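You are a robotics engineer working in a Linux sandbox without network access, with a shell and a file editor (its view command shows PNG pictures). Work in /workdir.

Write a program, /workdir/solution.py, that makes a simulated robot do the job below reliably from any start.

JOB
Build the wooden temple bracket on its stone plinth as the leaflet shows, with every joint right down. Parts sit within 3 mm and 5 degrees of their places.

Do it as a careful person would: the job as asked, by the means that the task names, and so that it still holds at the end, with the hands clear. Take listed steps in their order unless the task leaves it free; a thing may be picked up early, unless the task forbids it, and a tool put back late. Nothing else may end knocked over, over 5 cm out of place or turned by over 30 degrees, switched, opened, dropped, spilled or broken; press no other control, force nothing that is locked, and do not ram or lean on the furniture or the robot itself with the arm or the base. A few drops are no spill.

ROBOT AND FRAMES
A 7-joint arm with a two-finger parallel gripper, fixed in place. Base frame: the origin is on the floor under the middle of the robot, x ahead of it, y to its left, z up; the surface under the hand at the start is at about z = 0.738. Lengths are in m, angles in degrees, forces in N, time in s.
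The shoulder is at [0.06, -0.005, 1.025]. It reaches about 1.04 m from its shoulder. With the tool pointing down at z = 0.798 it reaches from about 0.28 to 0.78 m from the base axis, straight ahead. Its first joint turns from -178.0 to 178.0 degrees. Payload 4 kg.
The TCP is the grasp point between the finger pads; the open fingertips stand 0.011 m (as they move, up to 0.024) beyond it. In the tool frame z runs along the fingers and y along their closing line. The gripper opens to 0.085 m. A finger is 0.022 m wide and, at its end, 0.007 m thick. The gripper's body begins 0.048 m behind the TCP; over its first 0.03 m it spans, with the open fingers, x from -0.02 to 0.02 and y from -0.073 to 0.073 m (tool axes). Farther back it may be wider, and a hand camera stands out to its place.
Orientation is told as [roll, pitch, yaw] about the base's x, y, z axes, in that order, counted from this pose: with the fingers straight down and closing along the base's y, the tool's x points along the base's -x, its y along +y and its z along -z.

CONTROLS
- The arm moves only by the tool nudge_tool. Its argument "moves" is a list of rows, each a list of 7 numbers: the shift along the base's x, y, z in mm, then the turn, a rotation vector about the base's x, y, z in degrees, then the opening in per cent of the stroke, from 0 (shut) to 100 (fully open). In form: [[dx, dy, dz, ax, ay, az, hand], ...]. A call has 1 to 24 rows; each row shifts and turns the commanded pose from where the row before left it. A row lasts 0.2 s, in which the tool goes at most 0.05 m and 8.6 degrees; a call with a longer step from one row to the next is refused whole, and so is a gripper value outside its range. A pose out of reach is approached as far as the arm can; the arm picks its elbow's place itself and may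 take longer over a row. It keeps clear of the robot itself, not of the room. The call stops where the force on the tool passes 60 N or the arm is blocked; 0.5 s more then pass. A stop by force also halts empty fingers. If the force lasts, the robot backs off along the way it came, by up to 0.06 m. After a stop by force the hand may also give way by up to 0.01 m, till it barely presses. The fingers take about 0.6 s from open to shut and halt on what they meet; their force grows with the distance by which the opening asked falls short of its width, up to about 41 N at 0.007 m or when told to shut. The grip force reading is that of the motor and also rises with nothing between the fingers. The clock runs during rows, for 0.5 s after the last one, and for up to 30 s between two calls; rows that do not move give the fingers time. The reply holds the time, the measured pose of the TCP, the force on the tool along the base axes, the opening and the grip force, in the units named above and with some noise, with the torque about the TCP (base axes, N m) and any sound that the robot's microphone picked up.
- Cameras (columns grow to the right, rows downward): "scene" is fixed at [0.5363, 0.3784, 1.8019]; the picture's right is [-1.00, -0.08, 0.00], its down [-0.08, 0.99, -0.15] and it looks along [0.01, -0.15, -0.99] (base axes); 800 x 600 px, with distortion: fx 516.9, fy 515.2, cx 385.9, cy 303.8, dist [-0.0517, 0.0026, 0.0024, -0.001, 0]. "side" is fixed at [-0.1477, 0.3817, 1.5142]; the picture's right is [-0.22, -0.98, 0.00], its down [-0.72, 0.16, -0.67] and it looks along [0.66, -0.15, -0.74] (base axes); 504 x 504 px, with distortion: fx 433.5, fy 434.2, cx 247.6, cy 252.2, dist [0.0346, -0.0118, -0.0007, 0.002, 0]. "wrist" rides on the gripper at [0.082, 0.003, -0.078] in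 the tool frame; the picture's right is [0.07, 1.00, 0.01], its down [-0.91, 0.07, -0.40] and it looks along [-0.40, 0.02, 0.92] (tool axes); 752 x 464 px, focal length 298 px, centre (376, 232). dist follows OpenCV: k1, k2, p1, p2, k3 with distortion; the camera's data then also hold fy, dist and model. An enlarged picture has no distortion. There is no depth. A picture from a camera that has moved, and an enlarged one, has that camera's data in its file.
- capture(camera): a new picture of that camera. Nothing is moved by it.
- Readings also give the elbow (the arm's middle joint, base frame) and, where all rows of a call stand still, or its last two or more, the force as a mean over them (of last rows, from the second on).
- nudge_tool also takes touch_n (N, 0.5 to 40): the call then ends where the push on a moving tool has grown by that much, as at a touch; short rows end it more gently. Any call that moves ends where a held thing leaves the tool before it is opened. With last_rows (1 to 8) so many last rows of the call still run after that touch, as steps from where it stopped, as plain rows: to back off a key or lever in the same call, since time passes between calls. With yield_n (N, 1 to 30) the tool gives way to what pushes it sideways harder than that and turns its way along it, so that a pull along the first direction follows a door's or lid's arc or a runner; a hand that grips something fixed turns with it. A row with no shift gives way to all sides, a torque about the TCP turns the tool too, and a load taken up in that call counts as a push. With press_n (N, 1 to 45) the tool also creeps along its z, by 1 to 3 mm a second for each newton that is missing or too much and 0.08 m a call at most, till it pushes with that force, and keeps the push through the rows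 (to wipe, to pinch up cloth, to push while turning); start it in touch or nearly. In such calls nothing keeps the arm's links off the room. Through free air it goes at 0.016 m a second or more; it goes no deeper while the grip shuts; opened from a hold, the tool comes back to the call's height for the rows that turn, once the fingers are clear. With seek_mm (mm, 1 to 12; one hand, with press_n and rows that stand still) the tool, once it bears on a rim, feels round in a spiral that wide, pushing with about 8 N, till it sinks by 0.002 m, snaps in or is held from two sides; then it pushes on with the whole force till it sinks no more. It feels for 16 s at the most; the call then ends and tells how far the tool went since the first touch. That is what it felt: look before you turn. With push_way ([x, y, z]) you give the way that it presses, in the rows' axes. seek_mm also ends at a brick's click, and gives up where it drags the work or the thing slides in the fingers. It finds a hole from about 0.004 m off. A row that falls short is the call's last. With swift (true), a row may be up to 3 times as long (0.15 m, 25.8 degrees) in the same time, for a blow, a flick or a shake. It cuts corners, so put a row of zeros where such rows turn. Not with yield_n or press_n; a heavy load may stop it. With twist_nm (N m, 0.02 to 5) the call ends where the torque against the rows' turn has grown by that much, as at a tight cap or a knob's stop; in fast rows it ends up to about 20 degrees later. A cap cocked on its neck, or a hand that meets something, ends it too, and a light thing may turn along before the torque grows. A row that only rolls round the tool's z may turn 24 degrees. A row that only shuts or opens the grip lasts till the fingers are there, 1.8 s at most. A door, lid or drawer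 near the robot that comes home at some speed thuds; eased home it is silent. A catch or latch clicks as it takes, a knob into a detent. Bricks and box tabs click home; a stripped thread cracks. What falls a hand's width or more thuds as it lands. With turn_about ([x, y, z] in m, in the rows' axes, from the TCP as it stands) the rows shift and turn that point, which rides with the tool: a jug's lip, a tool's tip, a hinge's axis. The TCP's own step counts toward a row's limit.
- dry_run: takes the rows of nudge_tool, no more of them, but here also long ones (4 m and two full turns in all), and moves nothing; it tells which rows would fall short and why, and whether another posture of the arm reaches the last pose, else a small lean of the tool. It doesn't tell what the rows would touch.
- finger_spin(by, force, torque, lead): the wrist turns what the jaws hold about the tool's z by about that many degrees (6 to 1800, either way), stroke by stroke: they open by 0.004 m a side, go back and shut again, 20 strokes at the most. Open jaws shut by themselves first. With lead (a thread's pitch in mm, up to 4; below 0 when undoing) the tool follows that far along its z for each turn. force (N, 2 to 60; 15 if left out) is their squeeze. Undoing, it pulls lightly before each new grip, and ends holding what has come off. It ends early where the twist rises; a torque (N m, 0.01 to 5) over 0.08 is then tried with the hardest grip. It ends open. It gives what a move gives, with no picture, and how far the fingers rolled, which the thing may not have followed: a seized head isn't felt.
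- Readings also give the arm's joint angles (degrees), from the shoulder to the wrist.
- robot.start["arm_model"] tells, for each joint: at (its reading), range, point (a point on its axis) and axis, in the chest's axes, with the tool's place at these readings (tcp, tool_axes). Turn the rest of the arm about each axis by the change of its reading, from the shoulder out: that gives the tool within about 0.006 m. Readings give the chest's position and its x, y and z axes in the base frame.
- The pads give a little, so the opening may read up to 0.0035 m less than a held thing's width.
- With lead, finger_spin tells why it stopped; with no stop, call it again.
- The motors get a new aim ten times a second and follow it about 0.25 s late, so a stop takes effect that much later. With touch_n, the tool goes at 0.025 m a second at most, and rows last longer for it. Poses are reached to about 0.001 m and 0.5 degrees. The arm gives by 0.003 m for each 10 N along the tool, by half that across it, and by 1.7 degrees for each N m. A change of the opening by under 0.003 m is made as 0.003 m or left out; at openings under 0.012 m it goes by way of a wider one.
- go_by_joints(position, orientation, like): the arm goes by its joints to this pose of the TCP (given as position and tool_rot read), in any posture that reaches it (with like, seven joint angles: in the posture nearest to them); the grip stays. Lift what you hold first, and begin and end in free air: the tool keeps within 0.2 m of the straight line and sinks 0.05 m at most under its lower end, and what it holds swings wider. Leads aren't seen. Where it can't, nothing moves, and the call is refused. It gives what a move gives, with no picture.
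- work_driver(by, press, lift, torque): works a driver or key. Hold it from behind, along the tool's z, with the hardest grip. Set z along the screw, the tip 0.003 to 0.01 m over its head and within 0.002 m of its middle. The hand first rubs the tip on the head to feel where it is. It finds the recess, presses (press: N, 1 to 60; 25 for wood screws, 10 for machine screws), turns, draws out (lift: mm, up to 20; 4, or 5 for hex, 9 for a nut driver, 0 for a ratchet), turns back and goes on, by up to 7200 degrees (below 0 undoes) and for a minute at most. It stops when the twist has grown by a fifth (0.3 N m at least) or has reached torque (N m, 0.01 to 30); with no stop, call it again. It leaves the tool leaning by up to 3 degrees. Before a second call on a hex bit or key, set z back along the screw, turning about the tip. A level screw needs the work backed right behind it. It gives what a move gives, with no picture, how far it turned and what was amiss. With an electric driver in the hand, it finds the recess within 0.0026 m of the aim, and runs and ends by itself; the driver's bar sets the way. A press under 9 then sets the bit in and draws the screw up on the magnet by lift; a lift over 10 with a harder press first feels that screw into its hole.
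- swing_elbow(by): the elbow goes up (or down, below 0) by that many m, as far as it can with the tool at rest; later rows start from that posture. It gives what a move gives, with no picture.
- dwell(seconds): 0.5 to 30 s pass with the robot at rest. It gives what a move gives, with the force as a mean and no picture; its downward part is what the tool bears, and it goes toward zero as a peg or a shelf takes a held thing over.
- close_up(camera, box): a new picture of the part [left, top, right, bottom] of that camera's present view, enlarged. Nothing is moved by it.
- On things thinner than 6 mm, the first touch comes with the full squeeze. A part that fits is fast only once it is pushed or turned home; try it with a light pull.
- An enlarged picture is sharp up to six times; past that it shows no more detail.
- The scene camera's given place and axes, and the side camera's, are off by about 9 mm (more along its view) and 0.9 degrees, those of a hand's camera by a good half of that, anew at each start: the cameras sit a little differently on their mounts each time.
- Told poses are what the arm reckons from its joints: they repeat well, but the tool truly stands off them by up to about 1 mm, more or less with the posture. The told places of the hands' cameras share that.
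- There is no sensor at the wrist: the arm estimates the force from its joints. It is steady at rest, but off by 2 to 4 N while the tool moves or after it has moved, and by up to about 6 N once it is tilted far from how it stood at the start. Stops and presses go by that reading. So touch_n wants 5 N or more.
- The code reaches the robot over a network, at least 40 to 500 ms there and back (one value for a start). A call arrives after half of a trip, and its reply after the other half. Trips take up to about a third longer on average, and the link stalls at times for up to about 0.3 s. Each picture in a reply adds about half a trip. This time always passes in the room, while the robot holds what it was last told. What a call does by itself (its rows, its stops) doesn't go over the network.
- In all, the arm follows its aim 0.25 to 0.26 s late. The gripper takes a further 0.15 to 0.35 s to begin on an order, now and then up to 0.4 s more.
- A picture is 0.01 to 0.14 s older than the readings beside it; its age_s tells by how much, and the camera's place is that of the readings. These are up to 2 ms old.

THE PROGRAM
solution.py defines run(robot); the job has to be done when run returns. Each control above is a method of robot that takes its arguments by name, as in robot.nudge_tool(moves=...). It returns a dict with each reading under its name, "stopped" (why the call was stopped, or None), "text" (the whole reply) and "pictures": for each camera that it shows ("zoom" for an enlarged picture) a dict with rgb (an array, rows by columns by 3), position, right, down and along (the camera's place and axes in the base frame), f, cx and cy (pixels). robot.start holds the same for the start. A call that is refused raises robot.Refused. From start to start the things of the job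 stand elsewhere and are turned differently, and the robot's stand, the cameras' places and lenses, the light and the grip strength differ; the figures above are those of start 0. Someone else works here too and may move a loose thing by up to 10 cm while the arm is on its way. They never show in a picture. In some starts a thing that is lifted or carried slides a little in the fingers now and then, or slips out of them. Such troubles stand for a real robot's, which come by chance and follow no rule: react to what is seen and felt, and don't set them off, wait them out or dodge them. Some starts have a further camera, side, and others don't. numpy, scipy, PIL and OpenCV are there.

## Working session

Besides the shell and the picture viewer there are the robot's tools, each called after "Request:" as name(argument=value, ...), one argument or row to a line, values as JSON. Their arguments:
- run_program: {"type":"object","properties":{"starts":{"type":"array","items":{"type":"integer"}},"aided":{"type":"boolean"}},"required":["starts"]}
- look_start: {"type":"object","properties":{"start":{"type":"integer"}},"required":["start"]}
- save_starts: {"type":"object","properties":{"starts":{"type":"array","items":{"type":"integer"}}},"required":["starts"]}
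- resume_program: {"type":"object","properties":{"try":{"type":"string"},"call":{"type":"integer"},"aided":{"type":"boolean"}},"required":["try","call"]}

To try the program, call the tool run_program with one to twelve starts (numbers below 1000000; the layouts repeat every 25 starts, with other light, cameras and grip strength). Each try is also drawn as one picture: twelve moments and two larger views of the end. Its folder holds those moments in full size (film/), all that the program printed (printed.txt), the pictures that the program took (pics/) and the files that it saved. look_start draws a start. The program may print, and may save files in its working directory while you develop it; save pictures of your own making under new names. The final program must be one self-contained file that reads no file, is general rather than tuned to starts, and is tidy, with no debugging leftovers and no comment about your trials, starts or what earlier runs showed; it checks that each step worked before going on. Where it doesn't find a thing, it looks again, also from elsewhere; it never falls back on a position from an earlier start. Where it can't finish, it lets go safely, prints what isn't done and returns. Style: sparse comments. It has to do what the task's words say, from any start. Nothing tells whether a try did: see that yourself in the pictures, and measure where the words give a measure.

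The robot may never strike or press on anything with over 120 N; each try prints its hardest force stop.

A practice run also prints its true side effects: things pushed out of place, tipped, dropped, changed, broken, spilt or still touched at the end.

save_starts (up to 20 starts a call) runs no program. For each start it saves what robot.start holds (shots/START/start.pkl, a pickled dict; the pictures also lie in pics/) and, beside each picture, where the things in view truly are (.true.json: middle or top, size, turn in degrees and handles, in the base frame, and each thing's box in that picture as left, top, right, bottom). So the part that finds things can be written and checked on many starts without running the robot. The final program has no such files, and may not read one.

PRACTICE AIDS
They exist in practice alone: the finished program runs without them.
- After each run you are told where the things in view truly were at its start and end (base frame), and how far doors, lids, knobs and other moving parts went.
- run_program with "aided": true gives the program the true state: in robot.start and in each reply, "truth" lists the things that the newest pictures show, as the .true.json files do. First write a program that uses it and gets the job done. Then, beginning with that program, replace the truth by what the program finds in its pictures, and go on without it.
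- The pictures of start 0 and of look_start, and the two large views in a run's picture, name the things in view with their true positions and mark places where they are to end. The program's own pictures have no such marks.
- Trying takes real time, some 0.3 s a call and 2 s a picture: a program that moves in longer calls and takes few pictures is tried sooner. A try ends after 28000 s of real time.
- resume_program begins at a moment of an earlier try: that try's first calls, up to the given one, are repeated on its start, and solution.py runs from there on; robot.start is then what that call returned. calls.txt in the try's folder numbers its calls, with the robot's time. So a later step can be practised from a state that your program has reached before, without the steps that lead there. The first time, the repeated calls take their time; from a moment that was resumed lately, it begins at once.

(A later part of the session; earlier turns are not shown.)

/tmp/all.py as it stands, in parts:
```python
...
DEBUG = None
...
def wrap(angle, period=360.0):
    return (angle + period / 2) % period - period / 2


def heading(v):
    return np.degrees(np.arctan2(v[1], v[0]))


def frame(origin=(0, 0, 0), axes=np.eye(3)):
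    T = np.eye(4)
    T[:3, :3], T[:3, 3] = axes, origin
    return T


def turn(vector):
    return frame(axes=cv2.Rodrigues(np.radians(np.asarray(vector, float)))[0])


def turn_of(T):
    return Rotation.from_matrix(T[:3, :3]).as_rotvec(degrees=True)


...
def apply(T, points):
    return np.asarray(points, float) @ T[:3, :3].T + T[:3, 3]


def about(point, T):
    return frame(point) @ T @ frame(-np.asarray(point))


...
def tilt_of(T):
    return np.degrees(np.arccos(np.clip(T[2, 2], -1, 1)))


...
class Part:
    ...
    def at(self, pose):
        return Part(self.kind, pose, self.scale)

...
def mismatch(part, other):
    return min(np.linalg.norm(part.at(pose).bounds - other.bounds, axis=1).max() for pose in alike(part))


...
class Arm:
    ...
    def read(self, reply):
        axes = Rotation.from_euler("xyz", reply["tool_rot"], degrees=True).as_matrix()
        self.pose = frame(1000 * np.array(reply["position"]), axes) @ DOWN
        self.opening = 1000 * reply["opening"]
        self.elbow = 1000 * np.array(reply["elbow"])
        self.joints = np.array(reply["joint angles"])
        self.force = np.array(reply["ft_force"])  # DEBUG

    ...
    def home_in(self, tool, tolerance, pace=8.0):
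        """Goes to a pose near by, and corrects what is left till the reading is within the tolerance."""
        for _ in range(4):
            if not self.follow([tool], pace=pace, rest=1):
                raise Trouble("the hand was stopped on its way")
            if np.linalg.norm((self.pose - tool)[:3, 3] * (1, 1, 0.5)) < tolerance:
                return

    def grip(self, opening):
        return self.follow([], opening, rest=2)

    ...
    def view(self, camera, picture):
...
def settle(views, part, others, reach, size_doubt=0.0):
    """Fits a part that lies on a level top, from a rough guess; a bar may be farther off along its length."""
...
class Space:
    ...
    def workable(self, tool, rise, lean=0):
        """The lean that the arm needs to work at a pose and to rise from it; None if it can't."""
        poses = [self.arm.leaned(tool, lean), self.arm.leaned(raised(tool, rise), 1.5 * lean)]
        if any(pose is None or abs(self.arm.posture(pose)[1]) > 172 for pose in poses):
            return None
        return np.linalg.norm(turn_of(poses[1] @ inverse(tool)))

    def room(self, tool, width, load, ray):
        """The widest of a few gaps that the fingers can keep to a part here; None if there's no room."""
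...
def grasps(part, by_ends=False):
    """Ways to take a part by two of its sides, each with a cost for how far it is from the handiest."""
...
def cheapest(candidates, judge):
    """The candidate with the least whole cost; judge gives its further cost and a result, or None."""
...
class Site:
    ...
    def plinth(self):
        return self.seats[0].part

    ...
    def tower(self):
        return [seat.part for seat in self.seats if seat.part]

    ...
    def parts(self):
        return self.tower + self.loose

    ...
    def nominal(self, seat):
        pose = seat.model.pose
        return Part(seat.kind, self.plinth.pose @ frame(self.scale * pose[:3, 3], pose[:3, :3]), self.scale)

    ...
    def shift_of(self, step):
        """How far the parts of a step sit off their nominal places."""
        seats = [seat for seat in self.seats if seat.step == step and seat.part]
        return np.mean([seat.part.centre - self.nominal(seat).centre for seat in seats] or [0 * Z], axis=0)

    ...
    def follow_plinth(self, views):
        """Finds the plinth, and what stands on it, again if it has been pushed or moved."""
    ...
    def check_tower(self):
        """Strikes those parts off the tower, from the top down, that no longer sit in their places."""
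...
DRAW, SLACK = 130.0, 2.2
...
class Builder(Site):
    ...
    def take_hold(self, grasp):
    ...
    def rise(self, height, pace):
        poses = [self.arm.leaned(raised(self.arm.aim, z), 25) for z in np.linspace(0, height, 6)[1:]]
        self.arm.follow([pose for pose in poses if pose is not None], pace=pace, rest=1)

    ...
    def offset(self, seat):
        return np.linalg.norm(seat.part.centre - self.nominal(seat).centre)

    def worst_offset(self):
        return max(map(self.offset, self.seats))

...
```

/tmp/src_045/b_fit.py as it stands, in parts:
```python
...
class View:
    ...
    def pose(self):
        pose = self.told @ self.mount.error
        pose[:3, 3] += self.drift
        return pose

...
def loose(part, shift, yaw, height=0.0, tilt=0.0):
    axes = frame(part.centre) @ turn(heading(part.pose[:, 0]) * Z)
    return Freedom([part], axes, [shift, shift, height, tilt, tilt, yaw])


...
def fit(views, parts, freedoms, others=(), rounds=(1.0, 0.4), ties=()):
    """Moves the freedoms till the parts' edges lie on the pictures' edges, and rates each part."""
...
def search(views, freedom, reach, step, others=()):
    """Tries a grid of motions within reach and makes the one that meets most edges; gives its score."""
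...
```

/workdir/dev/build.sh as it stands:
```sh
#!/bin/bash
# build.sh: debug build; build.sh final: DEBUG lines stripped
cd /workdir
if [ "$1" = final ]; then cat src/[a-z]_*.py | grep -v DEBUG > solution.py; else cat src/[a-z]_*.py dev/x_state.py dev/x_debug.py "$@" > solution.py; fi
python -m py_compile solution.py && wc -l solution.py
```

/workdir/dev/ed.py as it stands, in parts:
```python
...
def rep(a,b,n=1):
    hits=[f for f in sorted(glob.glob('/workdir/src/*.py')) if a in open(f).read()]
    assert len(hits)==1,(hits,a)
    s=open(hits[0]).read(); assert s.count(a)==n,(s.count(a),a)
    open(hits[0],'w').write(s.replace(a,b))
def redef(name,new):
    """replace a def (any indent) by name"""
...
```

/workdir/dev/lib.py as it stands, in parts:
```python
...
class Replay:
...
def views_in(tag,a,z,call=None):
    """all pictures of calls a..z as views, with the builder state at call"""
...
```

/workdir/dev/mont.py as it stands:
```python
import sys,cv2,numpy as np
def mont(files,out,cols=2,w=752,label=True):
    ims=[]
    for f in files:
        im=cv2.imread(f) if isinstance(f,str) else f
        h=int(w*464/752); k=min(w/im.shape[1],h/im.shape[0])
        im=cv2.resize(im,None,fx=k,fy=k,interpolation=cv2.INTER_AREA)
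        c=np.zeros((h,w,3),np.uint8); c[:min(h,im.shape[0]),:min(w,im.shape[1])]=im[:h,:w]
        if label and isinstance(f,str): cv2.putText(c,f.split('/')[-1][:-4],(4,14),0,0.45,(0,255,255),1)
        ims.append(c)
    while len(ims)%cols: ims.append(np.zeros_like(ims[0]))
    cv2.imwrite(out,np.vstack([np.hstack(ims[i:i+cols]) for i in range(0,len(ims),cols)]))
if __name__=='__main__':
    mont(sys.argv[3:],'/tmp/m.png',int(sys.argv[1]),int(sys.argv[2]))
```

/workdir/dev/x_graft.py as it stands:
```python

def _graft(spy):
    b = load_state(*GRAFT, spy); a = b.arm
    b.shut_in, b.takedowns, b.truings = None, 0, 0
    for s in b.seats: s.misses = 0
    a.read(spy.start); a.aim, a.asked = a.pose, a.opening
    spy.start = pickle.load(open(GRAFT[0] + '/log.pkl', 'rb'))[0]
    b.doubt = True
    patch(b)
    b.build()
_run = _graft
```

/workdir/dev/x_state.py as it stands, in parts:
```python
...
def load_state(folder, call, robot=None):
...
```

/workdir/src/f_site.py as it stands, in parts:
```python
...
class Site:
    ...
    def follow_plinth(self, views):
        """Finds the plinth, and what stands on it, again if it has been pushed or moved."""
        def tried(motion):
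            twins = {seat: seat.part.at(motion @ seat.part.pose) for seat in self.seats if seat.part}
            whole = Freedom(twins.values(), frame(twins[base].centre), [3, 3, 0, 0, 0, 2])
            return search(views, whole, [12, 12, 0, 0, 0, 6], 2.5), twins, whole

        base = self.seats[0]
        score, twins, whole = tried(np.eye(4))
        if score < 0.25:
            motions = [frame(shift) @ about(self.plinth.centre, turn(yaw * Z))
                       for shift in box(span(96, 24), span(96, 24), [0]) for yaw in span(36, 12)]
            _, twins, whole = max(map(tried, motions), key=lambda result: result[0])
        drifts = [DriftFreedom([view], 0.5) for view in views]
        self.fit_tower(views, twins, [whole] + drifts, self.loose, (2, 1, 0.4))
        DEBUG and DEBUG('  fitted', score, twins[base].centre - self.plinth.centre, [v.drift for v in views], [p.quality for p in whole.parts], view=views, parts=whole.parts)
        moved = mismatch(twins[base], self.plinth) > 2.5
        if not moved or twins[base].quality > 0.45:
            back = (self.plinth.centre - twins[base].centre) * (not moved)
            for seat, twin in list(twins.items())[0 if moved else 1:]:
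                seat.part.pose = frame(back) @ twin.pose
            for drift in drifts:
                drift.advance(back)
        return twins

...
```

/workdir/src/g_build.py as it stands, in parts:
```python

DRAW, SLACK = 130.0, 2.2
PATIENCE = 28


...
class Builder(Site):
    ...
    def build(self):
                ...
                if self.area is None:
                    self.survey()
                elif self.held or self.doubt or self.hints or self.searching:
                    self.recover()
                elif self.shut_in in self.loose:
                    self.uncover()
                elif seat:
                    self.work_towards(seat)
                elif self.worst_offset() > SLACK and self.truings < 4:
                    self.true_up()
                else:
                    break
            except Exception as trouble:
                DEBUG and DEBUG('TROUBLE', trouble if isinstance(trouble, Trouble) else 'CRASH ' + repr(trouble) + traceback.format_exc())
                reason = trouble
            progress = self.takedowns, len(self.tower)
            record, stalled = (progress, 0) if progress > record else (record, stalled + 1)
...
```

```bash
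cd /workdir; cat > /tmp/tr2.py <<'E'
exec(open('/workdir/dev/lib.py').read())
d='/workdir/runs/049_start102'
R=Replay(d); b=load_state('/workdir/runs/047_start102',468,R); arm=b.arm
files=list(R.files)
total=sum(len(r.get('pictures',{})) for _,_,r in R.log if not isinstance(r,str)); k=len(files)-total
checks=[int(l.split()[0]) for l in open(d+'/debug.txt') if 'fitted' in l]
def groups():
    global k
    V=[]
    for n,(nm,kw,r) in enumerate(R.log,1):
        if isinstance(r,str): continue
        if 'position' in r and 'tool_rot' in r and 'elbow' in r: arm.read(r)
        for c,p in r.get('pictures',{}).items():
            V.append(arm.view(kw['camera'],dict(p,rgb=cv2.imread(files[k])[...,::-1].copy()))); k+=1
        if n in checks:
            yield n,V[-3:]; V=[]
if __name__=='__main__':
  p0=b.plinth.at(b.plinth.pose)
  yaw=lambda p,q=p0: wrap(heading(p.pose[:,0])-heading(q.pose[:,0]),90)
  for n,V in groups():
    tw=b.follow_plinth(V); base=tw[b.seats[0]]
    p=p0.at(p0.pose); oth=list(tw.values())[1:]
    search(V,loose(p,1,1),[4,4,0,0,0,6],1.0,oth); fit(V,[p],[loose(p,3,3)],oth)
    print(n,'plinth alone %.2f q%.2f e%.0f'%(yaw(p),p.quality,p.evidence),(p.centre-p0.centre)[:2],'| twin %.2f q%.2f'%(yaw(base),base.quality),'| kept %.2f'%yaw(b.plinth),'| twins',np.array([yaw(tw[s]) for s in b.seats if s.step in (2,3,4,5,6,8,9,11)]),'worst %.2f'%b.worst_offset(),flush=True)
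    if n>450: break
E
python /tmp/tr2.py; sed -n '/^class Freedom/,$p' src/b_fit.py
```

```text
7 plinth alone -0.23 q0.61 e188 [0.07 0.03] | twin 0.32 q0.62 | kept 0.00 | twins [ 1.12  1.51  1.34  1.59  1.24  0.96  2.1  -0.12 -0.18] worst 3.74
14 plinth alone -0.13 q0.56 e190 [-0.01 -0.04] | twin -0.05 q0.57 | kept 0.00 | twins [ 1.13  1.61  1.42  1.57  1.27  0.97  2.12 -0.12 -0.18] worst 3.67
31 plinth alone -0.15 q0.55 e191 [-0.02 -0.02] | twin -1.18 q0.50 | kept 0.00 | twins [-0.15  0.21 -0.05 -0.13 -0.32 -0.5   0.06 -1.74 -1.73] worst 3.06
50 plinth alone -0.10 q0.54 e188 [-0.01 -0.  ] | twin 0.31 q0.56 | kept 0.00 | twins [ 0.25  0.73  0.45  0.47  0.26  0.34  0.5  -0.96 -0.92] worst 2.21
66 plinth alone -0.06 q0.57 e188 [-0.02 -0.06] | twin -0.17 q0.58 | kept 0.00 | twins [ 0.08  0.58  0.21  0.23  0.11  0.11  0.09 -1.23 -1.21] worst 2.82
82 plinth alone -0.08 q0.58 e190 [-0.02 -0.03] | twin -0.05 q0.58 | kept 0.00 | twins [ 0.03  0.58  0.24  0.24  0.07 -0.05  0.11 -1.2  -1.19] worst 2.81
98 plinth alone -0.14 q0.54 e188 [-0.05  0.17] | twin -1.38 q0.46 | kept 0.00 | twins [-1.46 -1.1  -1.33 -1.43 -1.35 -1.54 -1.63 -2.75 -2.75] worst 5.67
115 plinth alone -0.06 q0.53 e193 [ 0.05 -0.17] | twin 0.83 q0.53 | kept 0.00 | twins [-0.31  0.15 -0.26 -0.23 -0.21 -0.34 -0.15 -1.49 -1.47] worst 3.26
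131 plinth alone -0.13 q0.56 e189 [0.03 0.02] | twin 0.17 q0.56 | kept 0.00 | twins [-0.13  0.29  0.1  -0.05  0.05  0.07  0.32 -1.   -1.01] worst 2.64
152 plinth alone -0.06 q0.58 e190 [ 0.03 -0.16] | twin -0.00 q0.60 | kept 0.00 | twins [-0.13  0.31 -0.01  0.02 -0.07  0.01  0.4  -0.75 -0.76] worst 2.23
169 plinth alone -0.12 q0.56 e190 [-0.02 -0.05] | twin -0.12 q0.58 | kept 0.00 | twins [-0.2   0.36  0.    0.04 -0.    0.15  0.21 -0.88 -0.88] worst 2.99
189 plinth alone -0.25 q0.54 e183 [-0.26 -0.26] | twin 2.79 q0.40 | kept 0.00 | twins [2.34 2.4  2.77 2.63 2.74 3.25 3.15 2.08 2.09] worst 2.99
205 plinth alone -0.13 q0.58 e184 [-0.31 -0.31] | twin 2.86 q0.45 | kept 0.00 | twins [2.44 2.58 2.82 2.75 2.88 3.33 3.25 2.08 2.09] worst 2.99
221 plinth alone -0.12 q0.54 e184 [-0.2  -0.16] | twin 2.78 q0.44 | kept 0.00 | twins [2.41 2.62 2.83 2.71 2.84 3.18 3.14 1.96 1.95] worst 2.99
239 plinth alone -0.11 q0.53 e187 [-0.26  0.14] | twin 2.53 q0.45 | kept 0.00 | twins [2.24 2.6  2.81 2.71 2.86 2.92 2.87 1.53 1.57] worst 2.99
256 plinth alone -0.07 q0.59 e187 [-0.36 -0.12] | twin 2.45 q0.47 | kept 2.45 | twins [2.14 2.48 2.79 2.69 2.57 2.88 2.86 1.52 1.54] worst 2.47
272 plinth alone -0.22 q0.59 e189 [-0.4   0.08] | twin 0.16 q0.59 | kept 0.16 | twins [ 0.09  0.91  0.91  0.77  0.7   1.01  0.47 -0.4  -0.43] worst 2.91
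290 plinth alone -0.18 q0.61 e189 [-0.32  0.19] | twin -0.16 q0.61 | kept 0.16 | twins [-0.17  0.79  0.7   0.54  0.38  0.61  0.28 -0.93 -0.92] worst 3.51
307 plinth alone -0.13 q0.59 e190 [-0.33  0.23] | twin 0.04 q0.58 | kept 0.16 | twins [-0.25  0.86  0.72  0.56  0.44  0.66  0.31 -1.08 -1.09] worst 3.47
323 plinth alone -0.13 q0.57 e191 [-0.28  0.49] | twin -0.17 q0.55 | kept 0.16 | twins [-0.5   0.79  0.59  0.08 -0.01  0.27 -0.05 -1.53 -1.51] worst 3.38
342 plinth alone -0.06 q0.56 e187 [-0.32  0.34] | twin 0.27 q0.57 | kept 0.16 | twins [-0.33  0.89  0.87  0.41  0.36  0.62  0.44 -1.23 -1.22] worst 2.79
358 plinth alone -0.11 q0.54 e190 [-0.48  0.15] | twin 0.66 q0.53 | kept 0.16 | twins [ 0.2   1.47  1.65  1.23  1.33  1.62  1.32 -0.28 -0.29] worst 2.82
378 plinth alone -0.16 q0.59 e190 [-0.24  0.29] | twin -0.68 q0.57 | kept 0.16 | twins [-0.72  0.38  0.41  0.23  0.1   0.38  0.13 -1.62 -1.6 ] worst 3.99
394 plinth alone -0.24 q0.61 e190 [-0.31  0.36] | twin -0.02 q0.61 | kept 0.16 | twins [-0.81  0.45  0.41  0.24  0.2   0.36  0.25 -1.57 -1.6 ] worst 3.84
411 plinth alone -0.19 q0.58 e187 [-0.36  0.3 ] | twin 0.04 q0.58 | kept 0.16 | twins [-0.83  0.64  0.41  0.28  0.31  0.38  0.38 -1.55 -1.61] worst 3.67
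427 plinth alone -0.07 q0.56 e192 [-0.36  0.3 ] | twin 0.01 q0.57 | kept 0.16 | twins [-0.93  0.51  0.33  0.22  0.14  0.25  0.31 -1.62 -1.63] worst 3.60
446 plinth alone -0.11 q0.60 e187 [-0.24 -0.  ] | twin -2.18 q0.44 | kept 0.16 | twins [-3.23 -2.   -2.19 -2.28 -2.36 -2.35 -2.24 -4.12 -4.09] worst 3.60
464 plinth alone -0.14 q0.58 e191 [-0.27  0.08] | twin -1.69 q0.45 | kept -1.69 | twins [-2.81 -1.71 -1.95 -1.97 -2.09 -1.95 -1.74 -3.72 -3.72] worst 3.29
class Freedom:
    """A small rigid motion that a fit may give some parts, in the axes of a frame, with its likely size."""

    def __init__(self, parts, axes, spread):
        self.parts, self.axes, self.spread = list(parts), axes, np.array(spread, float) + 1e-5
        self.total = np.zeros(len(self.spread))

    def affects(self, trace):
        return trace.part in self.parts

    def columns(self, trace, world, slopes):
        return self.twist_columns(self.axes, world, slopes)

    @staticmethod
    def twist_columns(axes, world, slopes):
        return np.c_[slopes @ axes[:3, :3], np.radians(np.cross(world - axes[:3, 3], slopes) @ axes[:3, :3])]

    def motion(self, step):
        shift, spin = step.reshape(2, 3) @ self.axes[:3, :3].T
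        return frame(shift) @ about(self.axes[:3, 3], turn(spin))

    def advance(self, step):
        motion = self.motion(step)
        for part in self.parts:
            part.pose = motion @ part.pose
        self.axes = self.axes @ frame(step[:3])


class MountFreedom(Freedom):
    def __init__(self, mount, spread):
        super().__init__([], None, spread)
        self.mount = mount

    def affects(self, trace):
        return trace.view.mount is self.mount

    def columns(self, trace, world, slopes):
        return -self.twist_columns(trace.view.pose, world, slopes)

    def advance(self, step):
        self.mount.error = self.mount.error @ frame(step[:3]) @ turn(step[3:])


class DriftFreedom(Freedom):
    """The arm's own error of place in the posture where some views were taken."""

    def __init__(self, views, spread):
        super().__init__([], None, [spread] * 3)
        self.views, self.total = views, views[0].drift.copy()

    def affects(self, trace):
        return trace.view in self.views

    def columns(self, trace, world, slopes):
        return -slopes

    def advance(self, step):
        for view in self.views:
            view.drift = view.drift + step


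class ScaleFreedom(Freedom):
    def __init__(self, parts, spread):
        super().__init__(parts, None, [spread])

    def columns(self, trace, world, slopes):
        return ((world - trace.part.pose[:3, 3]) * slopes).sum(1, keepdims=True)

    def advance(self, step):
        for part in self.parts:
            part.scale *= 1 + step[0]


def loose(part, shift, yaw, height=0.0, tilt=0.0):
    axes = frame(part.centre) @ turn(heading(part.pose[:, 0]) * Z)
    return Freedom([part], axes, [shift, shift, height, tilt, tilt, yaw])


class Tie:
    """A joint that keeps two parts together within its play; a bar may slide along a block's groove."""

    def __init__(self, upper, lower, on_upper, on_lower):
        ways = [Y] if upper.shape.is_bar and not lower.shape.is_bar else [X, Y]
        self.upper, self.lower, self.ways = upper, lower, np.repeat(ways, len(on_upper), axis=0) @ upper.pose[:3, :3].T
        self.on_upper, self.on_lower = np.tile([on_upper, on_lower], (len(ways), 1))
        self.slack = np.clip(self.gaps(), -0.6, 0.6)

    def gaps(self):
        return ((self.lower.world(self.on_lower) - self.upper.world(self.on_upper)) * self.ways).sum(1)

    def columns(self, freedom):
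        sign = (self.upper in freedom.parts) - (self.lower in freedom.parts)
        if not sign:
            return np.zeros((len(self.ways), len(freedom.spread)))
        return sign * freedom.columns(None, self.upper.world(self.on_upper), self.ways)


def fit(views, parts, freedoms, others=(), rounds=(1.0, 0.4), ties=()):
    """Moves the freedoms till the parts' edges lie on the pictures' edges, and rates each part."""
    bounds = np.cumsum([0] + [len(f.spread) for f in freedoms])
    slots = [np.arange(a, b) for a, b in zip(bounds, bounds[1:])]
    stiffness = np.concatenate([f.spread for f in freedoms]) ** -2
    for start in rounds:
        traces = trace_all(views, parts, others, 3 * start + 1)
        for tolerance in start * np.array([1, 1, 0.8, 0.65, 0.5, 0.5]):
            lhs, rhs = np.diag(stiffness), -stiffness * np.concatenate([f.total for f in freedoms])
            for trace in traces:
                active = [i for i, f in enumerate(freedoms) if f.affects(trace)]
                if active:
                    world = trace.part.world(trace.points)
                    gaps, trust = trace.match(world, tolerance)
                    slopes = trace.slopes(world) * trace.mm[:, None]
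                    J = np.hstack([freedoms[i].columns(trace, world, slopes) for i in active])
                    weighted = J.T * (trust * trace.weight / (0.3 ** 2 + (0.7 * trace.pixel) ** 2))
                    index = np.concatenate([slots[i] for i in active])
                    lhs[np.ix_(index, index)] += weighted @ J
                    rhs[index] += weighted @ gaps
            for tie in ties:
                J = np.hstack([tie.columns(freedom) for freedom in freedoms])
                lhs += J.T @ J / 0.4 ** 2
                rhs += J.T @ (tie.gaps() - tie.slack) / 0.4 ** 2
            step = np.linalg.solve(lhs, rhs)
            for freedom, slot in zip(freedoms, slots):
                freedom.advance(step[slot])
                freedom.total += step[slot]
    for part in parts:
        matched, total = sum((t.agreement() for t in traces if t.part is part), np.zeros((2, 2)))
        share = np.sqrt(total)
        part.evidence = total.sum()
        part.quality = float((matched / (total + 1e-9)) @ share / (share.sum() + 1e-9))


def search(views, freedom, reach, step, others=()):
    """Tries a grid of motions within reach and makes the one that meets most edges; gives its score."""
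    reach = np.array(reach, float)
    corners = apply(inverse(freedom.axes), np.vstack([p.corners for p in freedom.parts]))
    levers = [np.radians(np.linalg.norm(np.delete(corners, k, axis=1), axis=1).max()) for k in range(3)]
    steps = step / np.array([1, 1, 1] + levers)
    travel = np.linalg.norm(reach[:3]) + reach[3:] @ levers
    stride = 1 + sum(len(p.shape.points) for p in freedom.parts) // 500
    traces = trace_all(views, freedom.parts, others, 1.2 * travel + step, stride)
    grid = np.stack(np.meshgrid(*map(span, reach, steps), indexing="ij"), -1).reshape(-1, 6).astype(np.float32)
    scores, total = np.zeros(len(grid)), 5.0
    for trace in traces:
        world = trace.part.world(trace.points)
        J = freedom.columns(trace, world, trace.slopes(world)).astype(np.float32)
        width = max(0.7 * step / trace.pixel, 0.8)
        bell = np.exp(-0.5 * (span(2 * width, 1) / width) ** 2)
        peaks = np.pad(trace.peaks, ((0, 0), (1, 1)))
        table = np.exp(ndimage.grey_dilation(np.log(peaks + 1e-4), structure=np.log(bell)[None])).astype(np.float32)
        rows = np.arange(trace.count) * table.shape[1]
        for k in range(0, len(grid), 4000):
            cells = np.clip(grid[k:k + 4000] @ J.T + (trace.half + 0.5), 0, 2 * trace.half).astype(np.int32)
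            scores[k:k + 4000] += table.ravel()[cells + rows] @ trace.weight.astype(np.float32)
        total += trace.weight.sum()
    scores = scores / total - 0.01 * ((grid / (reach + 1e-9)) ** 2).sum(1)
    freedom.advance(grid[scores.argmax()].astype(float))
    return scores.max()
```

```bash
cd /workdir; grep -n -A12 "^def settle\|^def mismatch" src/*.py; cat dev/ed.py
```

```text
src/a_geom.py:295:def mismatch(part, other):
src/a_geom.py-296-    return min(np.linalg.norm(part.at(pose).bounds - other.bounds, axis=1).max() for pose in alike(part))
src/a_geom.py-297-
src/a_geom.py-298-
src/a_geom.py-299-def gap_between(part, other):
src/a_geom.py-300-    return part.shape.distance(part.local(other.world(other.shape.skin))).min()
src/a_geom.py-301-
src/a_geom.py-302-
src/a_geom.py-303-def cover(part, other):
src/a_geom.py-304-    """How many points of the other part are close over this one."""
src/a_geom.py-305-    points = other.world(other.shape.skin)
src/a_geom.py-306-    points = points[np.linalg.norm(points - part.centre, axis=1) < part.radius + 16]
src/a_geom.py-307-    return np.count_nonzero(part.shape.crossings(part.local(points), -16 * part.pose[2, :3], -1.5))
--
src/d_find.py:217:def settle(views, part, others, reach, size_doubt=0.0):
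src/d_find.py-218-    """Fits a part that lies on a level top, from a rough guess; a bar may be farther off along its length."""
src/d_find.py-219-    along, yaw = (reach + 9, 3) if part.shape.is_bar else (reach, 15)
src/d_find.py-220-    search(views, loose(part, 1, 1), [along, reach, 0, 0, 0, yaw], 1.4, others)
src/d_find.py-221-    scale = part.scale
src/d_find.py-222-    fit(views, [part], [loose(part, 3, 8), ScaleFreedom([part], size_doubt)], others, rounds=(1.2, 0.6))
src/d_find.py-223-    part.scale = scale
src/d_find.py-224-
src/d_find.py-225-
src/d_find.py-226-def identify(plan, close_views, wanted, scale, level, known):
src/d_find.py-227-    """Finds upright parts of the wanted kinds in a plan; close_views gives the pictures to judge a place by."""
src/d_find.py-228-    found, refused = [], set()
src/d_find.py-229-    for colour in HUES:
import glob
def rep(a,b,n=1):
    hits=[f for f in sorted(glob.glob('/workdir/src/*.py')) if a in open(f).read()]
    assert len(hits)==1,(hits,a)
    s=open(hits[0]).read(); assert s.count(a)==n,(s.count(a),a)
    open(hits[0],'w').write(s.replace(a,b))
def redef(name,new):
    """replace a def (any indent) by name"""
    import re
    hits=[]
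    for f in sorted(glob.glob('/workdir/src/*.py')):
        L=open(f).read().split('\n')
        for i,l in enumerate(L):
            if re.match(r'\s*(def|class) '+name+r'[(:]',l): hits.append((f,L,i))
    assert len(hits)==1,(name,len(hits))
    f,L,i=hits[0]; ind=len(L[i])-len(L[i].lstrip()); j=i+1
    while j<len(L) and (not L[j].strip() or len(L[j])-len(L[j].lstrip())>ind): j+=1
    while not L[j-1].strip(): j-=1
    if not new:
        while j<len(L)-1 and not L[j].strip(): j+=1
    open(f,'w').write('\n'.join(L[:i]+(new.strip('\n').split('\n') if new else [])+L[j:]))
```

```bash
cd /workdir; cat > /tmp/tr3.py <<'E'
exec(open('/workdir/dev/lib.py').read())
for d in sorted(glob.glob('/workdir/runs/'+sys.argv[1]+'_*')):
    tag=d[14:17]+':'+d.split('start')[1]
    checks=[int(l.split()[0]) for l in open(d+'/debug.txt') if 'fitted' in l]
    for n in checks[:3]+checks[3:][-1:]:
        try: b,V=views_in(tag,n-12,n,n-5)
        except Exception as e: print(tag,n,repr(e)); continue
        V=list(V.values())[-3:]
        p0=b.plinth.at(b.plinth.pose)
        yaw=lambda p,q=p0: wrap(heading(p.pose[:,0])-heading(q.pose[:,0]),90)
        tw=b.follow_plinth(V); base=tw[b.seats[0]]
        back=p0.centre-base.centre
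        p=base.at(frame(back)@base.pose); oth=b.tower[1:]+b.loose
        t=time.time(); settle(V,p,oth,3)
        print(tag,n,len(tw),'alone %.2f q%.2f e%.0f'%(yaw(p),p.quality,p.evidence),(p.centre-p0.centre)[:2],'| twin %.2f q%.2f'%(yaw(base),base.quality),-back[:2],'%.1fs'%(time.time()-t),flush=True)
E
(python /tmp/tr3.py 044 > /tmp/o1.txt; python /tmp/tr3.py 047 >> /tmp/o1.txt) & python /tmp/tr3.py 039 > /tmp/o2.txt; wait; cat /tmp/o1.txt /tmp/o2.txt
```

```text
044:1034 416 19 alone -0.09 q0.81 e176 [0.12 0.15] | twin 0.01 q0.80 [0.17 0.31] 0.0s
044:1034 443 20 alone 0.25 q0.65 e153 [-0.11 -0.43] | twin 0.02 q0.62 [-0.04  0.1 ] 0.0s
044:1055 387 19 alone -0.08 q0.63 e233 [-0.17  0.05] | twin -0.05 q0.60 [-0.5   0.55] 0.0s
044:1055 414 20 alone -0.11 q0.60 e212 [-0.29  0.12] | twin -0.03 q0.57 [-0.43  0.36] 0.0s
044:1066 425 19 alone 0.00 q0.76 e98 [0.35 0.14] | twin -0.00 q0.70 [ 0.5  -0.06] 0.0s
044:1066 458 20 alone 0.86 q0.84 e46 [ 0.55 -1.09] | twin 0.01 q0.54 [ 0.4  -0.11] 0.0s
044:1066 476 20 alone 1.08 q0.84 e46 [ 1.03 -1.17] | twin 0.22 q0.49 [0.18 0.07] 0.0s
044:1071 198 8 alone -0.09 q0.77 e411 [0.03 0.03] | twin -0.08 q0.77 [-0.16  0.05] 0.0s
044:1071 413 19 alone 0.02 q0.58 e244 [0.12 0.04] | twin 0.02 q0.55 [0.02 0.37] 0.0s
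044:1071 440 20 alone 0.07 q0.56 e206 [0.04 0.06] | twin 0.05 q0.55 [-0.01  0.36] 0.0s
044:68 385 19 alone -0.01 q0.75 e212 [0.07 0.1 ] | twin 0.00 q0.76 [0.21 0.39] 0.0s
044:68 418 20 alone -0.00 q0.84 e150 [ 0.15 -0.02] | twin -0.02 q0.84 [0.06 0.77] 0.0s
044:72 399 19 alone 0.48 q0.57 e187 [ 0.19 -0.35] | twin 0.06 q0.52 [0.48 0.11] 0.0s
044:72 430 20 alone 0.38 q0.61 e167 [ 0.33 -0.14] | twin 0.13 q0.60 [ 0.48 -0.14] 0.0s
044:73 386 19 alone -0.02 q0.79 e206 [-0.16  0.18] | twin -0.04 q0.81 [-0.42  0.84] 0.0s
044:73 412 20 alone 0.06 q0.81 e184 [-0.25  0.28] | twin -0.02 q0.76 [-0.24  0.74] 0.0s
044:74 412 19 alone -0.85 q0.52 e174 [-0.79  0.31] | twin -0.05 q0.45 [0.4 0.2] 0.0s
044:74 440 20 alone 0.93 q0.51 e190 [-1.95  1.52] | twin 0.06 q0.45 [ 0.05 -0.56] 0.0s
044:75 489 19 alone 0.32 q0.62 e261 [-0.03 -0.03] | twin 0.18 q0.62 [-0.13  0.05] 0.0s
044:75 514 20 alone 0.35 q0.64 e237 [-0.03 -0.1 ] | twin 0.22 q0.63 [-0.04 -0.04] 0.0s
044:76 284 12 alone 0.08 q0.50 e372 [-0.01  0.13] | twin 0.16 q0.49 [0.09 0.22] 0.0s
044:76 417 19 alone 0.19 q0.47 e263 [-0.22  0.2 ] | twin 0.15 q0.46 [0.04 0.5 ] 0.0s
044:76 443 20 alone -0.46 q0.54 e175 [0.08 0.04] | twin -0.11 q0.54 [0.14 0.41] 0.0s
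044:77 108 2 alone 0.27 q0.73 e579 [-0.    0.01] | twin 0.26 q0.73 [-0.07  0.84] 0.0s
044:77 455 19 alone 0.30 q0.71 e188 [-0.01 -0.01] | twin 0.11 q0.68 [-0.11  0.24] 0.0s
044:77 481 20 alone 0.36 q0.69 e163 [-0.05  0.01] | twin 0.17 q0.69 [-0.1   0.08] 0.0s
044:77 500 20 alone -0.47 q0.72 e175 [0.24 0.55] | twin -0.06 q0.68 [-0.14  0.14] 0.0s
044:78 252 11 alone 0.06 q0.54 e321 [0.09 0.17] | twin 0.08 q0.51 [0.3  0.61] 0.0s
044:78 410 19 alone -0.33 q0.58 e167 [0.34 0.22] | twin -0.06 q0.55 [0.11 0.47] 0.0s
044:78 438 20 alone -12.09 q0.55 e42 [0.31 0.52] | twin 0.05 q0.57 [0.06 0.28] 0.0s
047:102 254 10 alone 0.17 q0.56 e368 [-0.03 -0.02] | twin 0.15 q0.55 [-0.15  0.15] 0.0s
047:102 441 19 alone -0.09 q0.52 e214 [-0.08 -0.04] | twin -0.05 q0.50 [-0.14  0.1 ] 0.0s
047:102 468 20 alone -0.00 q0.59 e188 [-0.04 -0.18] | twin -0.01 q0.59 [-0.18  0.13] 0.0s
047:96 235 9 alone -0.03 q0.68 e399 [ 0.01 -0.  ] | twin -0.04 q0.67 [-0.14  0.35] 0.0s
047:96 271 9 alone -0.00 q0.70 e398 [-0.   -0.01] | twin -0.01 q0.70 [-0.17  0.29] 0.0s
047:96 512 19 alone 0.02 q0.61 e236 [ 0.1  -0.01] | twin 0.02 q0.60 [0.14 0.19] 0.0s
047:96 539 20 alone 0.08 q0.64 e206 [0.04 0.05] | twin 0.06 q0.62 [-0.12 -0.07] 0.0s
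039:56 385 19 alone -0.15 q0.69 e243 [-0.08 -0.  ] | twin -0.11 q0.67 [-0.35  0.2 ] 0.0s
039:56 411 20 alone -10.36 q0.74 e48 [0.8  0.05] | twin 0.02 q0.60 [-0.09  0.39] 0.0s
039:60 429 19 alone -0.13 q0.57 e225 [0.02 0.14] | twin -0.08 q0.54 [0.19 0.32] 0.0s
039:60 457 20 alone -0.21 q0.58 e187 [0.23 0.19] | twin -0.14 q0.58 [0.16 0.2 ] 0.0s
039:61 493 19 alone -0.06 q0.79 e252 [0.14 0.15] | twin -0.16 q0.80 [0.26 0.4 ] 0.0s
039:61 521 20 alone -0.01 q0.73 e233 [0.03 0.24] | twin -0.02 q0.75 [0.24 0.61] 0.0s
039:63 376 17 alone -0.48 q0.46 e243 [ 0.38 -0.04] | twin -0.30 q0.45 [ 1.01 -0.2 ] 0.0s
039:63 428 19 alone -0.14 q0.49 e182 [0.56 0.02] | twin -0.14 q0.49 [ 0.71 -0.08] 0.0s
039:63 455 20 alone -0.11 q0.41 e159 [-0.13 -0.12] | twin 0.01 q0.40 [ 0.01 -0.07] 0.0s
039:63 473 20 alone 1.01 q0.55 e164 [ 2.08 -1.17] | twin -0.09 q0.39 [-0.21  0.77] 0.0s
039:64 391 19 alone -0.53 q0.66 e169 [-0.03  0.26] | twin -0.20 q0.65 [-0.7   1.09] 0.0s
039:64 418 20 alone -0.28 q0.68 e146 [-0.13  0.25] | twin -0.11 q0.63 [-0.67  0.97] 0.0s
039:65 388 19 alone -0.45 q0.47 e196 [0.23 0.75] | twin -0.18 q0.47 [-0.47  0.46] 0.0s
039:65 416 20 alone -0.09 q0.65 e243 [-0.07  0.1 ] | twin -0.08 q0.65 [-0.31  0.41] 0.0s
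039:66 174 6 alone -0.02 q0.59 e378 [-0.02 -0.04] | twin 0.00 q0.58 [-0.23  0.06] 0.0s
039:66 441 19 alone -0.17 q0.45 e180 [-0.44 -0.09] | twin 0.06 q0.42 [-0.29 -0.05] 0.0s
039:66 469 20 alone 0.02 q0.46 e151 [-0.73 -0.06] | twin 0.09 q0.48 [-0.29 -0.13] 0.0s
039:67 392 19 alone -0.29 q0.57 e178 [-0.03  0.23] | twin -0.03 q0.53 [-0.01 -0.07] 0.0s
039:67 419 20 alone 0.05 q0.67 e175 [-0.42  0.04] | twin -0.02 q0.63 [-0.01  0.15] 0.0sTraceback (most recent call last):
  File "/tmp/tr3.py", line 9, in <module>
    p0=b.plinth.at(b.plinth.pose)
       ^^^^^^^^^^^
AttributeError: 'NoneType' object has no attribute 'at'
```

```bash
cd /workdir/dev; cat > e.py <<'E'
from ed import *
rep('''        moved = mismatch(twins[base], self.plinth) > 2.5
''','''        # The woodwork can twist by some degrees without the plinth.
        unturned = self.plinth.at(frame(twins[base].centre - self.plinth.centre) @ self.plinth.pose)
        fit(views, [unturned], [loose(unturned, 0, 0)], whole.parts[1:] + self.loose)
        twins[base] = unturned if unturned.quality > twins[base].quality - 0.05 else twins[base]
        moved = mismatch(twins[base], self.plinth) > 2.5
''')
redef('true_up','''
    def remedy(self):
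        """The shift and turn of the top as a whole that brings its outer parts nearest to their places."""
        def motion(x):
            return frame((x[0], x[1], 0)) @ about(self.plinth.centre, turn(x[2] * Z))

        places, goals = zip(*((seat.part.centre, self.nominal(seat).centre) for seat in self.seats if seat.step >= 10))
        return motion(least_squares(lambda x: ((apply(motion(x), places) - goals) ** 2).sum(1), np.zeros(3)).x)

    def true_up(self):
        """The play of the joints adds up, so the top is slid and turned back to its place by one of its long arms."""
        def judge(grasp):
            if space.workable(grasp.tool, 50) is not None:
                grasp.gap = space.room(grasp.tool, grasp.width, None, 500 * Z)
            return grasp.gap and (8 / grasp.gap ** 2, None)

        def error(seat):
            return max(self.offset(upper) for upper in self.seats if seat in upper.joints)

        arm, motion, self.truings, self.doubt = self.arm, self.remedy(), self.truings + 1, True
        for seat in sorted((seat for seat in self.seats if "long" in seat.kind), key=error, reverse=True):
            space = self.space(seat.part)
            if grasp := cheapest(grasps(seat.part), judge)[1]:
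                DEBUG and DEBUG('=== truing', seat.kind, self.worst_offset(), apply(motion, seat.part.centre) - seat.part.centre, turn_of(motion), grasp.gap, grasp.depth, 180 - tilt_of(grasp.tool))
                self.take_hold(grasp)
                try:
                    arm.home_in(motion @ grasp.tool, 0.5, pace=1)
                finally:
                    arm.grip(arm.opening + 8)
                    self.rise(50, 10)
                return
''')
rep("elif self.worst_offset() > SLACK and self.truings < 4:","elif self.truings < len(SLACKS) and self.worst_offset() > SLACKS[self.truings]:")
rep('''DRAW, SLACK = 130.0, 2.2
PATIENCE = 28
''','''DRAW, PATIENCE = 130.0, 28
SLACKS = 2.2, 2.3, 2.4, 2.5, 2.6, 2.7, 2.8
''')
E
python e.py; cd ..; cat > /tmp/g102.py <<'E'

GRAFT=('/workdir/runs/047_start102',468)
def patch(b):
    rng=np.random.default_rng(0); b.check_tower()
    def show(tag): DEBUG('TRIAL',tag,b.worst_offset(),[wrap(heading(s.part.pose[:,0])-heading(b.nominal(s).pose[:,0]),90) for s in b.seats if s.step in (8,9,11)],b.shift_of(10)[:2],b.shift_of(12)[:2],len(b.tower))
    for k in range(7):
        if k:
            M=frame(np.r_[rng.uniform(-1.5,1.5,2),0])@about(b.plinth.centre,turn(rng.uniform(1.5,3)*(-1)**k*Z))
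            b.remedy=lambda:M
            b.true_up(); del b.remedy
        b.check_tower(); show('before'); b.truings=0
        while b.truings<len(SLACKS) and b.worst_offset()>SLACKS[b.truings]:
            b.true_up(); b.check_tower(); show('  after')
E
dev/build.sh dev/x_graft.py /tmp/g102.py
```

```text
2575 solution.py
```

Request:
resume_program(
  try="046_start102",
  call=629,
)

```text
start 102: the program ran to its end; ended at 1902 s after 293 calls; force stops 0; side effects: none; picture: runs/050_start102/film.png
truly, at the start (base frame, m): stone plinth middle [0.512, 0.416, 0.757], turned -89.0 degrees; round column middle [0.622, 0.288, 0.764], turned -147.0 degrees; large cross block middle [0.447, 0.215, 0.748], turned 112.0 degrees; short blue arm middle [0.368, 0.294, 0.748], turned -49.0 degrees; short green arm middle [0.172, 0.475, 0.748], turned 0.0 degrees; grooved block middle [0.263, 0.393, 0.743], turned 48.0 degrees; grooved block middle [0.798, 0.152, 0.743], turned -163.0 degrees; grooved block middle [0.697, 0.384, 0.743], turned -60.0 degrees; grooved block middle [0.692, 0.322, 0.743], turned 93.0 degrees; small cross block middle [0.652, 0.201, 0.743], turned 117.0 degrees; long blue arm middle [0.372, 0.529, 0.748], turned -131.0 degrees; long green arm middle [0.356, 0.61, 0.748], turned 53.0 degrees; grooved block middle [0.696, 0.063, 0.743], turned -175.0 degrees; grooved block middle [0.742, 0.109, 0.743], turned 93.0 degrees; grooved block middle [0.524, 0.158, 0.743], turned -176.0 degrees; grooved block middle [0.633, 0.353, 0.743], turned -97.0 degrees
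truly, at the end (base frame, m): stone plinth middle [0.512, 0.416, 0.757], turned -89.0 degrees; round column middle [0.513, 0.416, 0.797], turned 93.0 degrees; large cross block middle [0.513, 0.417, 0.832], turned 3.0 degrees; short blue arm middle [0.513, 0.416, 0.849], turned 93.0 degrees; short green arm middle [0.513, 0.416, 0.849], turned -177.0 degrees; grooved block middle [0.555, 0.418, 0.868], turned -177.0 degrees; grooved block middle [0.51, 0.496, 0.903], turned -180.0 degrees; grooved block middle [0.433, 0.413, 0.903], turned 92.0 degrees; grooved block middle [0.511, 0.458, 0.868], turned 92.0 degrees; small cross block middle [0.513, 0.416, 0.868], turned 2.0 degrees; long blue arm middle [0.513, 0.416, 0.884], turned -88.0 degrees; long green arm middle [0.513, 0.416, 0.884], turned -178.0 degrees; grooved block middle [0.593, 0.419, 0.903], turned -89.0 degrees; grooved block middle [0.516, 0.337, 0.903], turned -179.0 degrees; grooved block middle [0.471, 0.415, 0.868], turned 2.0 degrees; grooved block middle [0.515, 0.375, 0.868], turned -87.0 degrees
293 END 0
```

```bash
cd /workdir; grep "TRIAL\|truing\|TROUBLE\|INSPECT" runs/050_start102/debug.txt | cut -c1-150
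```

```text
 14 1326   25 TRIAL before 3.70 (0.97 2.11 -0.11 -0.18) [ 0.16 -0.74] [ 0.38 -1.12] 20
 14 1326   25 === truing long green arm 3.70 [-0.32  0.79  0.  ] [ 0.  0. -1.] 7 12.68 15.00
 30 1359   54 TRIAL   after 2.24 (0.76 1.22 -0.54 -0.54) [ 0.13 -0.65] [ 0.37 -1.12] 20
 30 1359   54 === truing long green arm 2.24 [ 0.4  -0.69  0.  ] [ 0.    0.   -1.56] 7 12.68 15.00
 46 1392   83 TRIAL before 3.70 (-0.49 -0.03 -1.78 -1.77) [ 0.2  -0.81] [ 0.47 -1.15] 20
 46 1392   83 === truing long blue arm 3.70 [-0.37  0.9   0.  ] [0.   0.   0.94] 7 12.68 15.00
 62 1427  114 TRIAL   after 2.10 (0.44 0.82 -0.75 -0.73) [ 0.42 -0.32] [ 0.71 -0.59] 20
 62 1427  114 === truing long green arm 2.10 [-1.43  0.96  0.  ] [0.   0.   2.87] 7 12.68 15.00
 79 1461  147 TRIAL before 5.68 (3.15 3.84 1.99 2.03) [ 0.18 -0.28] [ 0.54 -0.31] 20
 79 1461  147 === truing long green arm 5.68 [-0.34  0.2   0.  ] [ 0.    0.   -2.88] 7 12.68 15.00
 95 1494  177 TRIAL   after 1.93 (1.17 1.08 -0.05 -0.05) [ 0.01 -0.31] [ 0.38 -0.25] 20
 95 1494  177 === truing long green arm 1.93 [0.31 0.69 0.  ] [ 0.    0.   -2.32] 7 12.68 15.00
114 1530  220 TRIAL before 5.02 (-1.11 -1.14 -2.40 -2.37) [-0.29  0.23] [0.02 0.43] 20
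114 1530  220 === truing long blue arm 5.02 [ 0.22 -0.45  0.  ] [0. 0. 2.] 7 12.68 15.00
132 1567  264 TRIAL   after 1.91 (0.75 0.72 -0.30 -0.30) [ 0.42 -0.43] [ 0.87 -0.22] 20
132 1567  264 === truing long green arm 1.91 [1.31 0.96 0.  ] [0.  0.  1.5] 7 12.68 15.00
148 1601  296 TRIAL before 4.41 (2.42 2.57 1.36 1.39) [ 0.89 -0.52] [ 1.26 -0.29] 20
148 1601  296 === truing long green arm 4.41 [-1.03  0.32  0.  ] [ 0.    0.   -1.72] 7 12.68 15.00
167 1637  340 TRIAL   after 2.15 (0.93 0.96 -0.23 -0.22) [ 0.88 -0.34] [ 1.28 -0.06] 20
167 1637  340 === truing long green arm 2.15 [ 1.06 -1.44  0.  ] [ 0.    0.   -2.59] 7 12.68 15.00
185 1673  381 TRIAL before 5.30 (-1.47 -1.44 -2.61 -2.61) [ 1.06 -0.41] [ 1.5  -0.09] 20
185 1673  381 === truing long blue arm 5.30 [-1.16  0.19  0.  ] [0.   0.   2.38] 7 12.68 15.00
205 1714  424 TRIAL   after 2.80 (0.64 0.50 -0.68 -0.67) [ 0.99 -0.17] [1.18 0.22] 20
205 1714  424 === truing long blue arm 2.80 [-1.02  0.01  0.  ] [0.   0.   0.39] 7 12.68 15.00
221 1749  451 TRIAL   after 2.56 (0.56 0.56 -0.74 -0.74) [ 0.39 -0.16] [0.53 0.2 ] 20
221 1749  451 === truing long green arm 2.56 [-0.42  0.    0.  ] [0.   0.   0.38] 7 12.68 15.00
239 1784  485 TRIAL   after 2.41 (0.69 0.76 -0.66 -0.65) [-0.   -0.28] [0.22 0.08] 20
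239 1784  485 === truing long green arm 2.41 [-0.96  1.08  0.  ] [0.   0.   2.31] 7 12.68 15.00
257 1819  519 TRIAL before 4.83 (3.24 3.20 1.83 1.90) [-0.35 -0.14] [-0.14  0.12] 20
257 1819  519 === truing long blue arm 4.83 [ 0.29 -0.11  0.  ] [ 0.    0.   -2.27] 7 12.68 15.00
274 1856  555 TRIAL   after 2.38 (1.31 1.53 -0.17 -0.18) [0.12 0.24] [0.   0.42] 20
274 1856  555 === truing long green arm 2.38 [-0.09 -0.42  0.  ] [ 0.    0.   -0.44] 7 12.68 15.00
290 1890  585 TRIAL   after 2.22 (1.07 1.23 -0.46 -0.51) [0.22 0.13] [0.06 0.42] 20
290 1890  585 INSPECT [0.   0.24 0.32 0.2  0.22 0.23 1.19 0.85 1.15 0.9  0.64 0.47 1.95 1.23 1.59 1.58 1.36 2.22 0.62 0.85]
```

```bash
cd /workdir; dev/build.sh final; python /tmp/unused.py; rm -rf /tmp/src_051; cp -r src /tmp/src_051; cp solution.py /tmp/final_051.py; grep -n "#" solution.py
```

```text
2429 solution.py
unused def run
attr never read set()
columns 499 {'trace'}
columns 542 {'trace', 'world'}
431:        # A bevelled edge shows its farther lip as the outline where the bevel itself is in sight.
740:        # The commanded pose creeps on long ways, so the reckoning leans on the reading.
782:        # An enlarged picture has a colour cast of its own, so all of the hand's pictures are taken as such.
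1312:        # A bar that is only nipped can be tipped half over on its edge, and pushed the rest of the way.
1333:        # Off the middle, the fingers miss an arm's notch and the camera sees a beam's end.
1458:        # A part that is unaccounted for may lie anywhere on the tower.
1712:        # The woodwork can twist by some degrees without the plinth.
2222:        # One of a green beam's laps is behind the hand, so it takes a look from all round.
```

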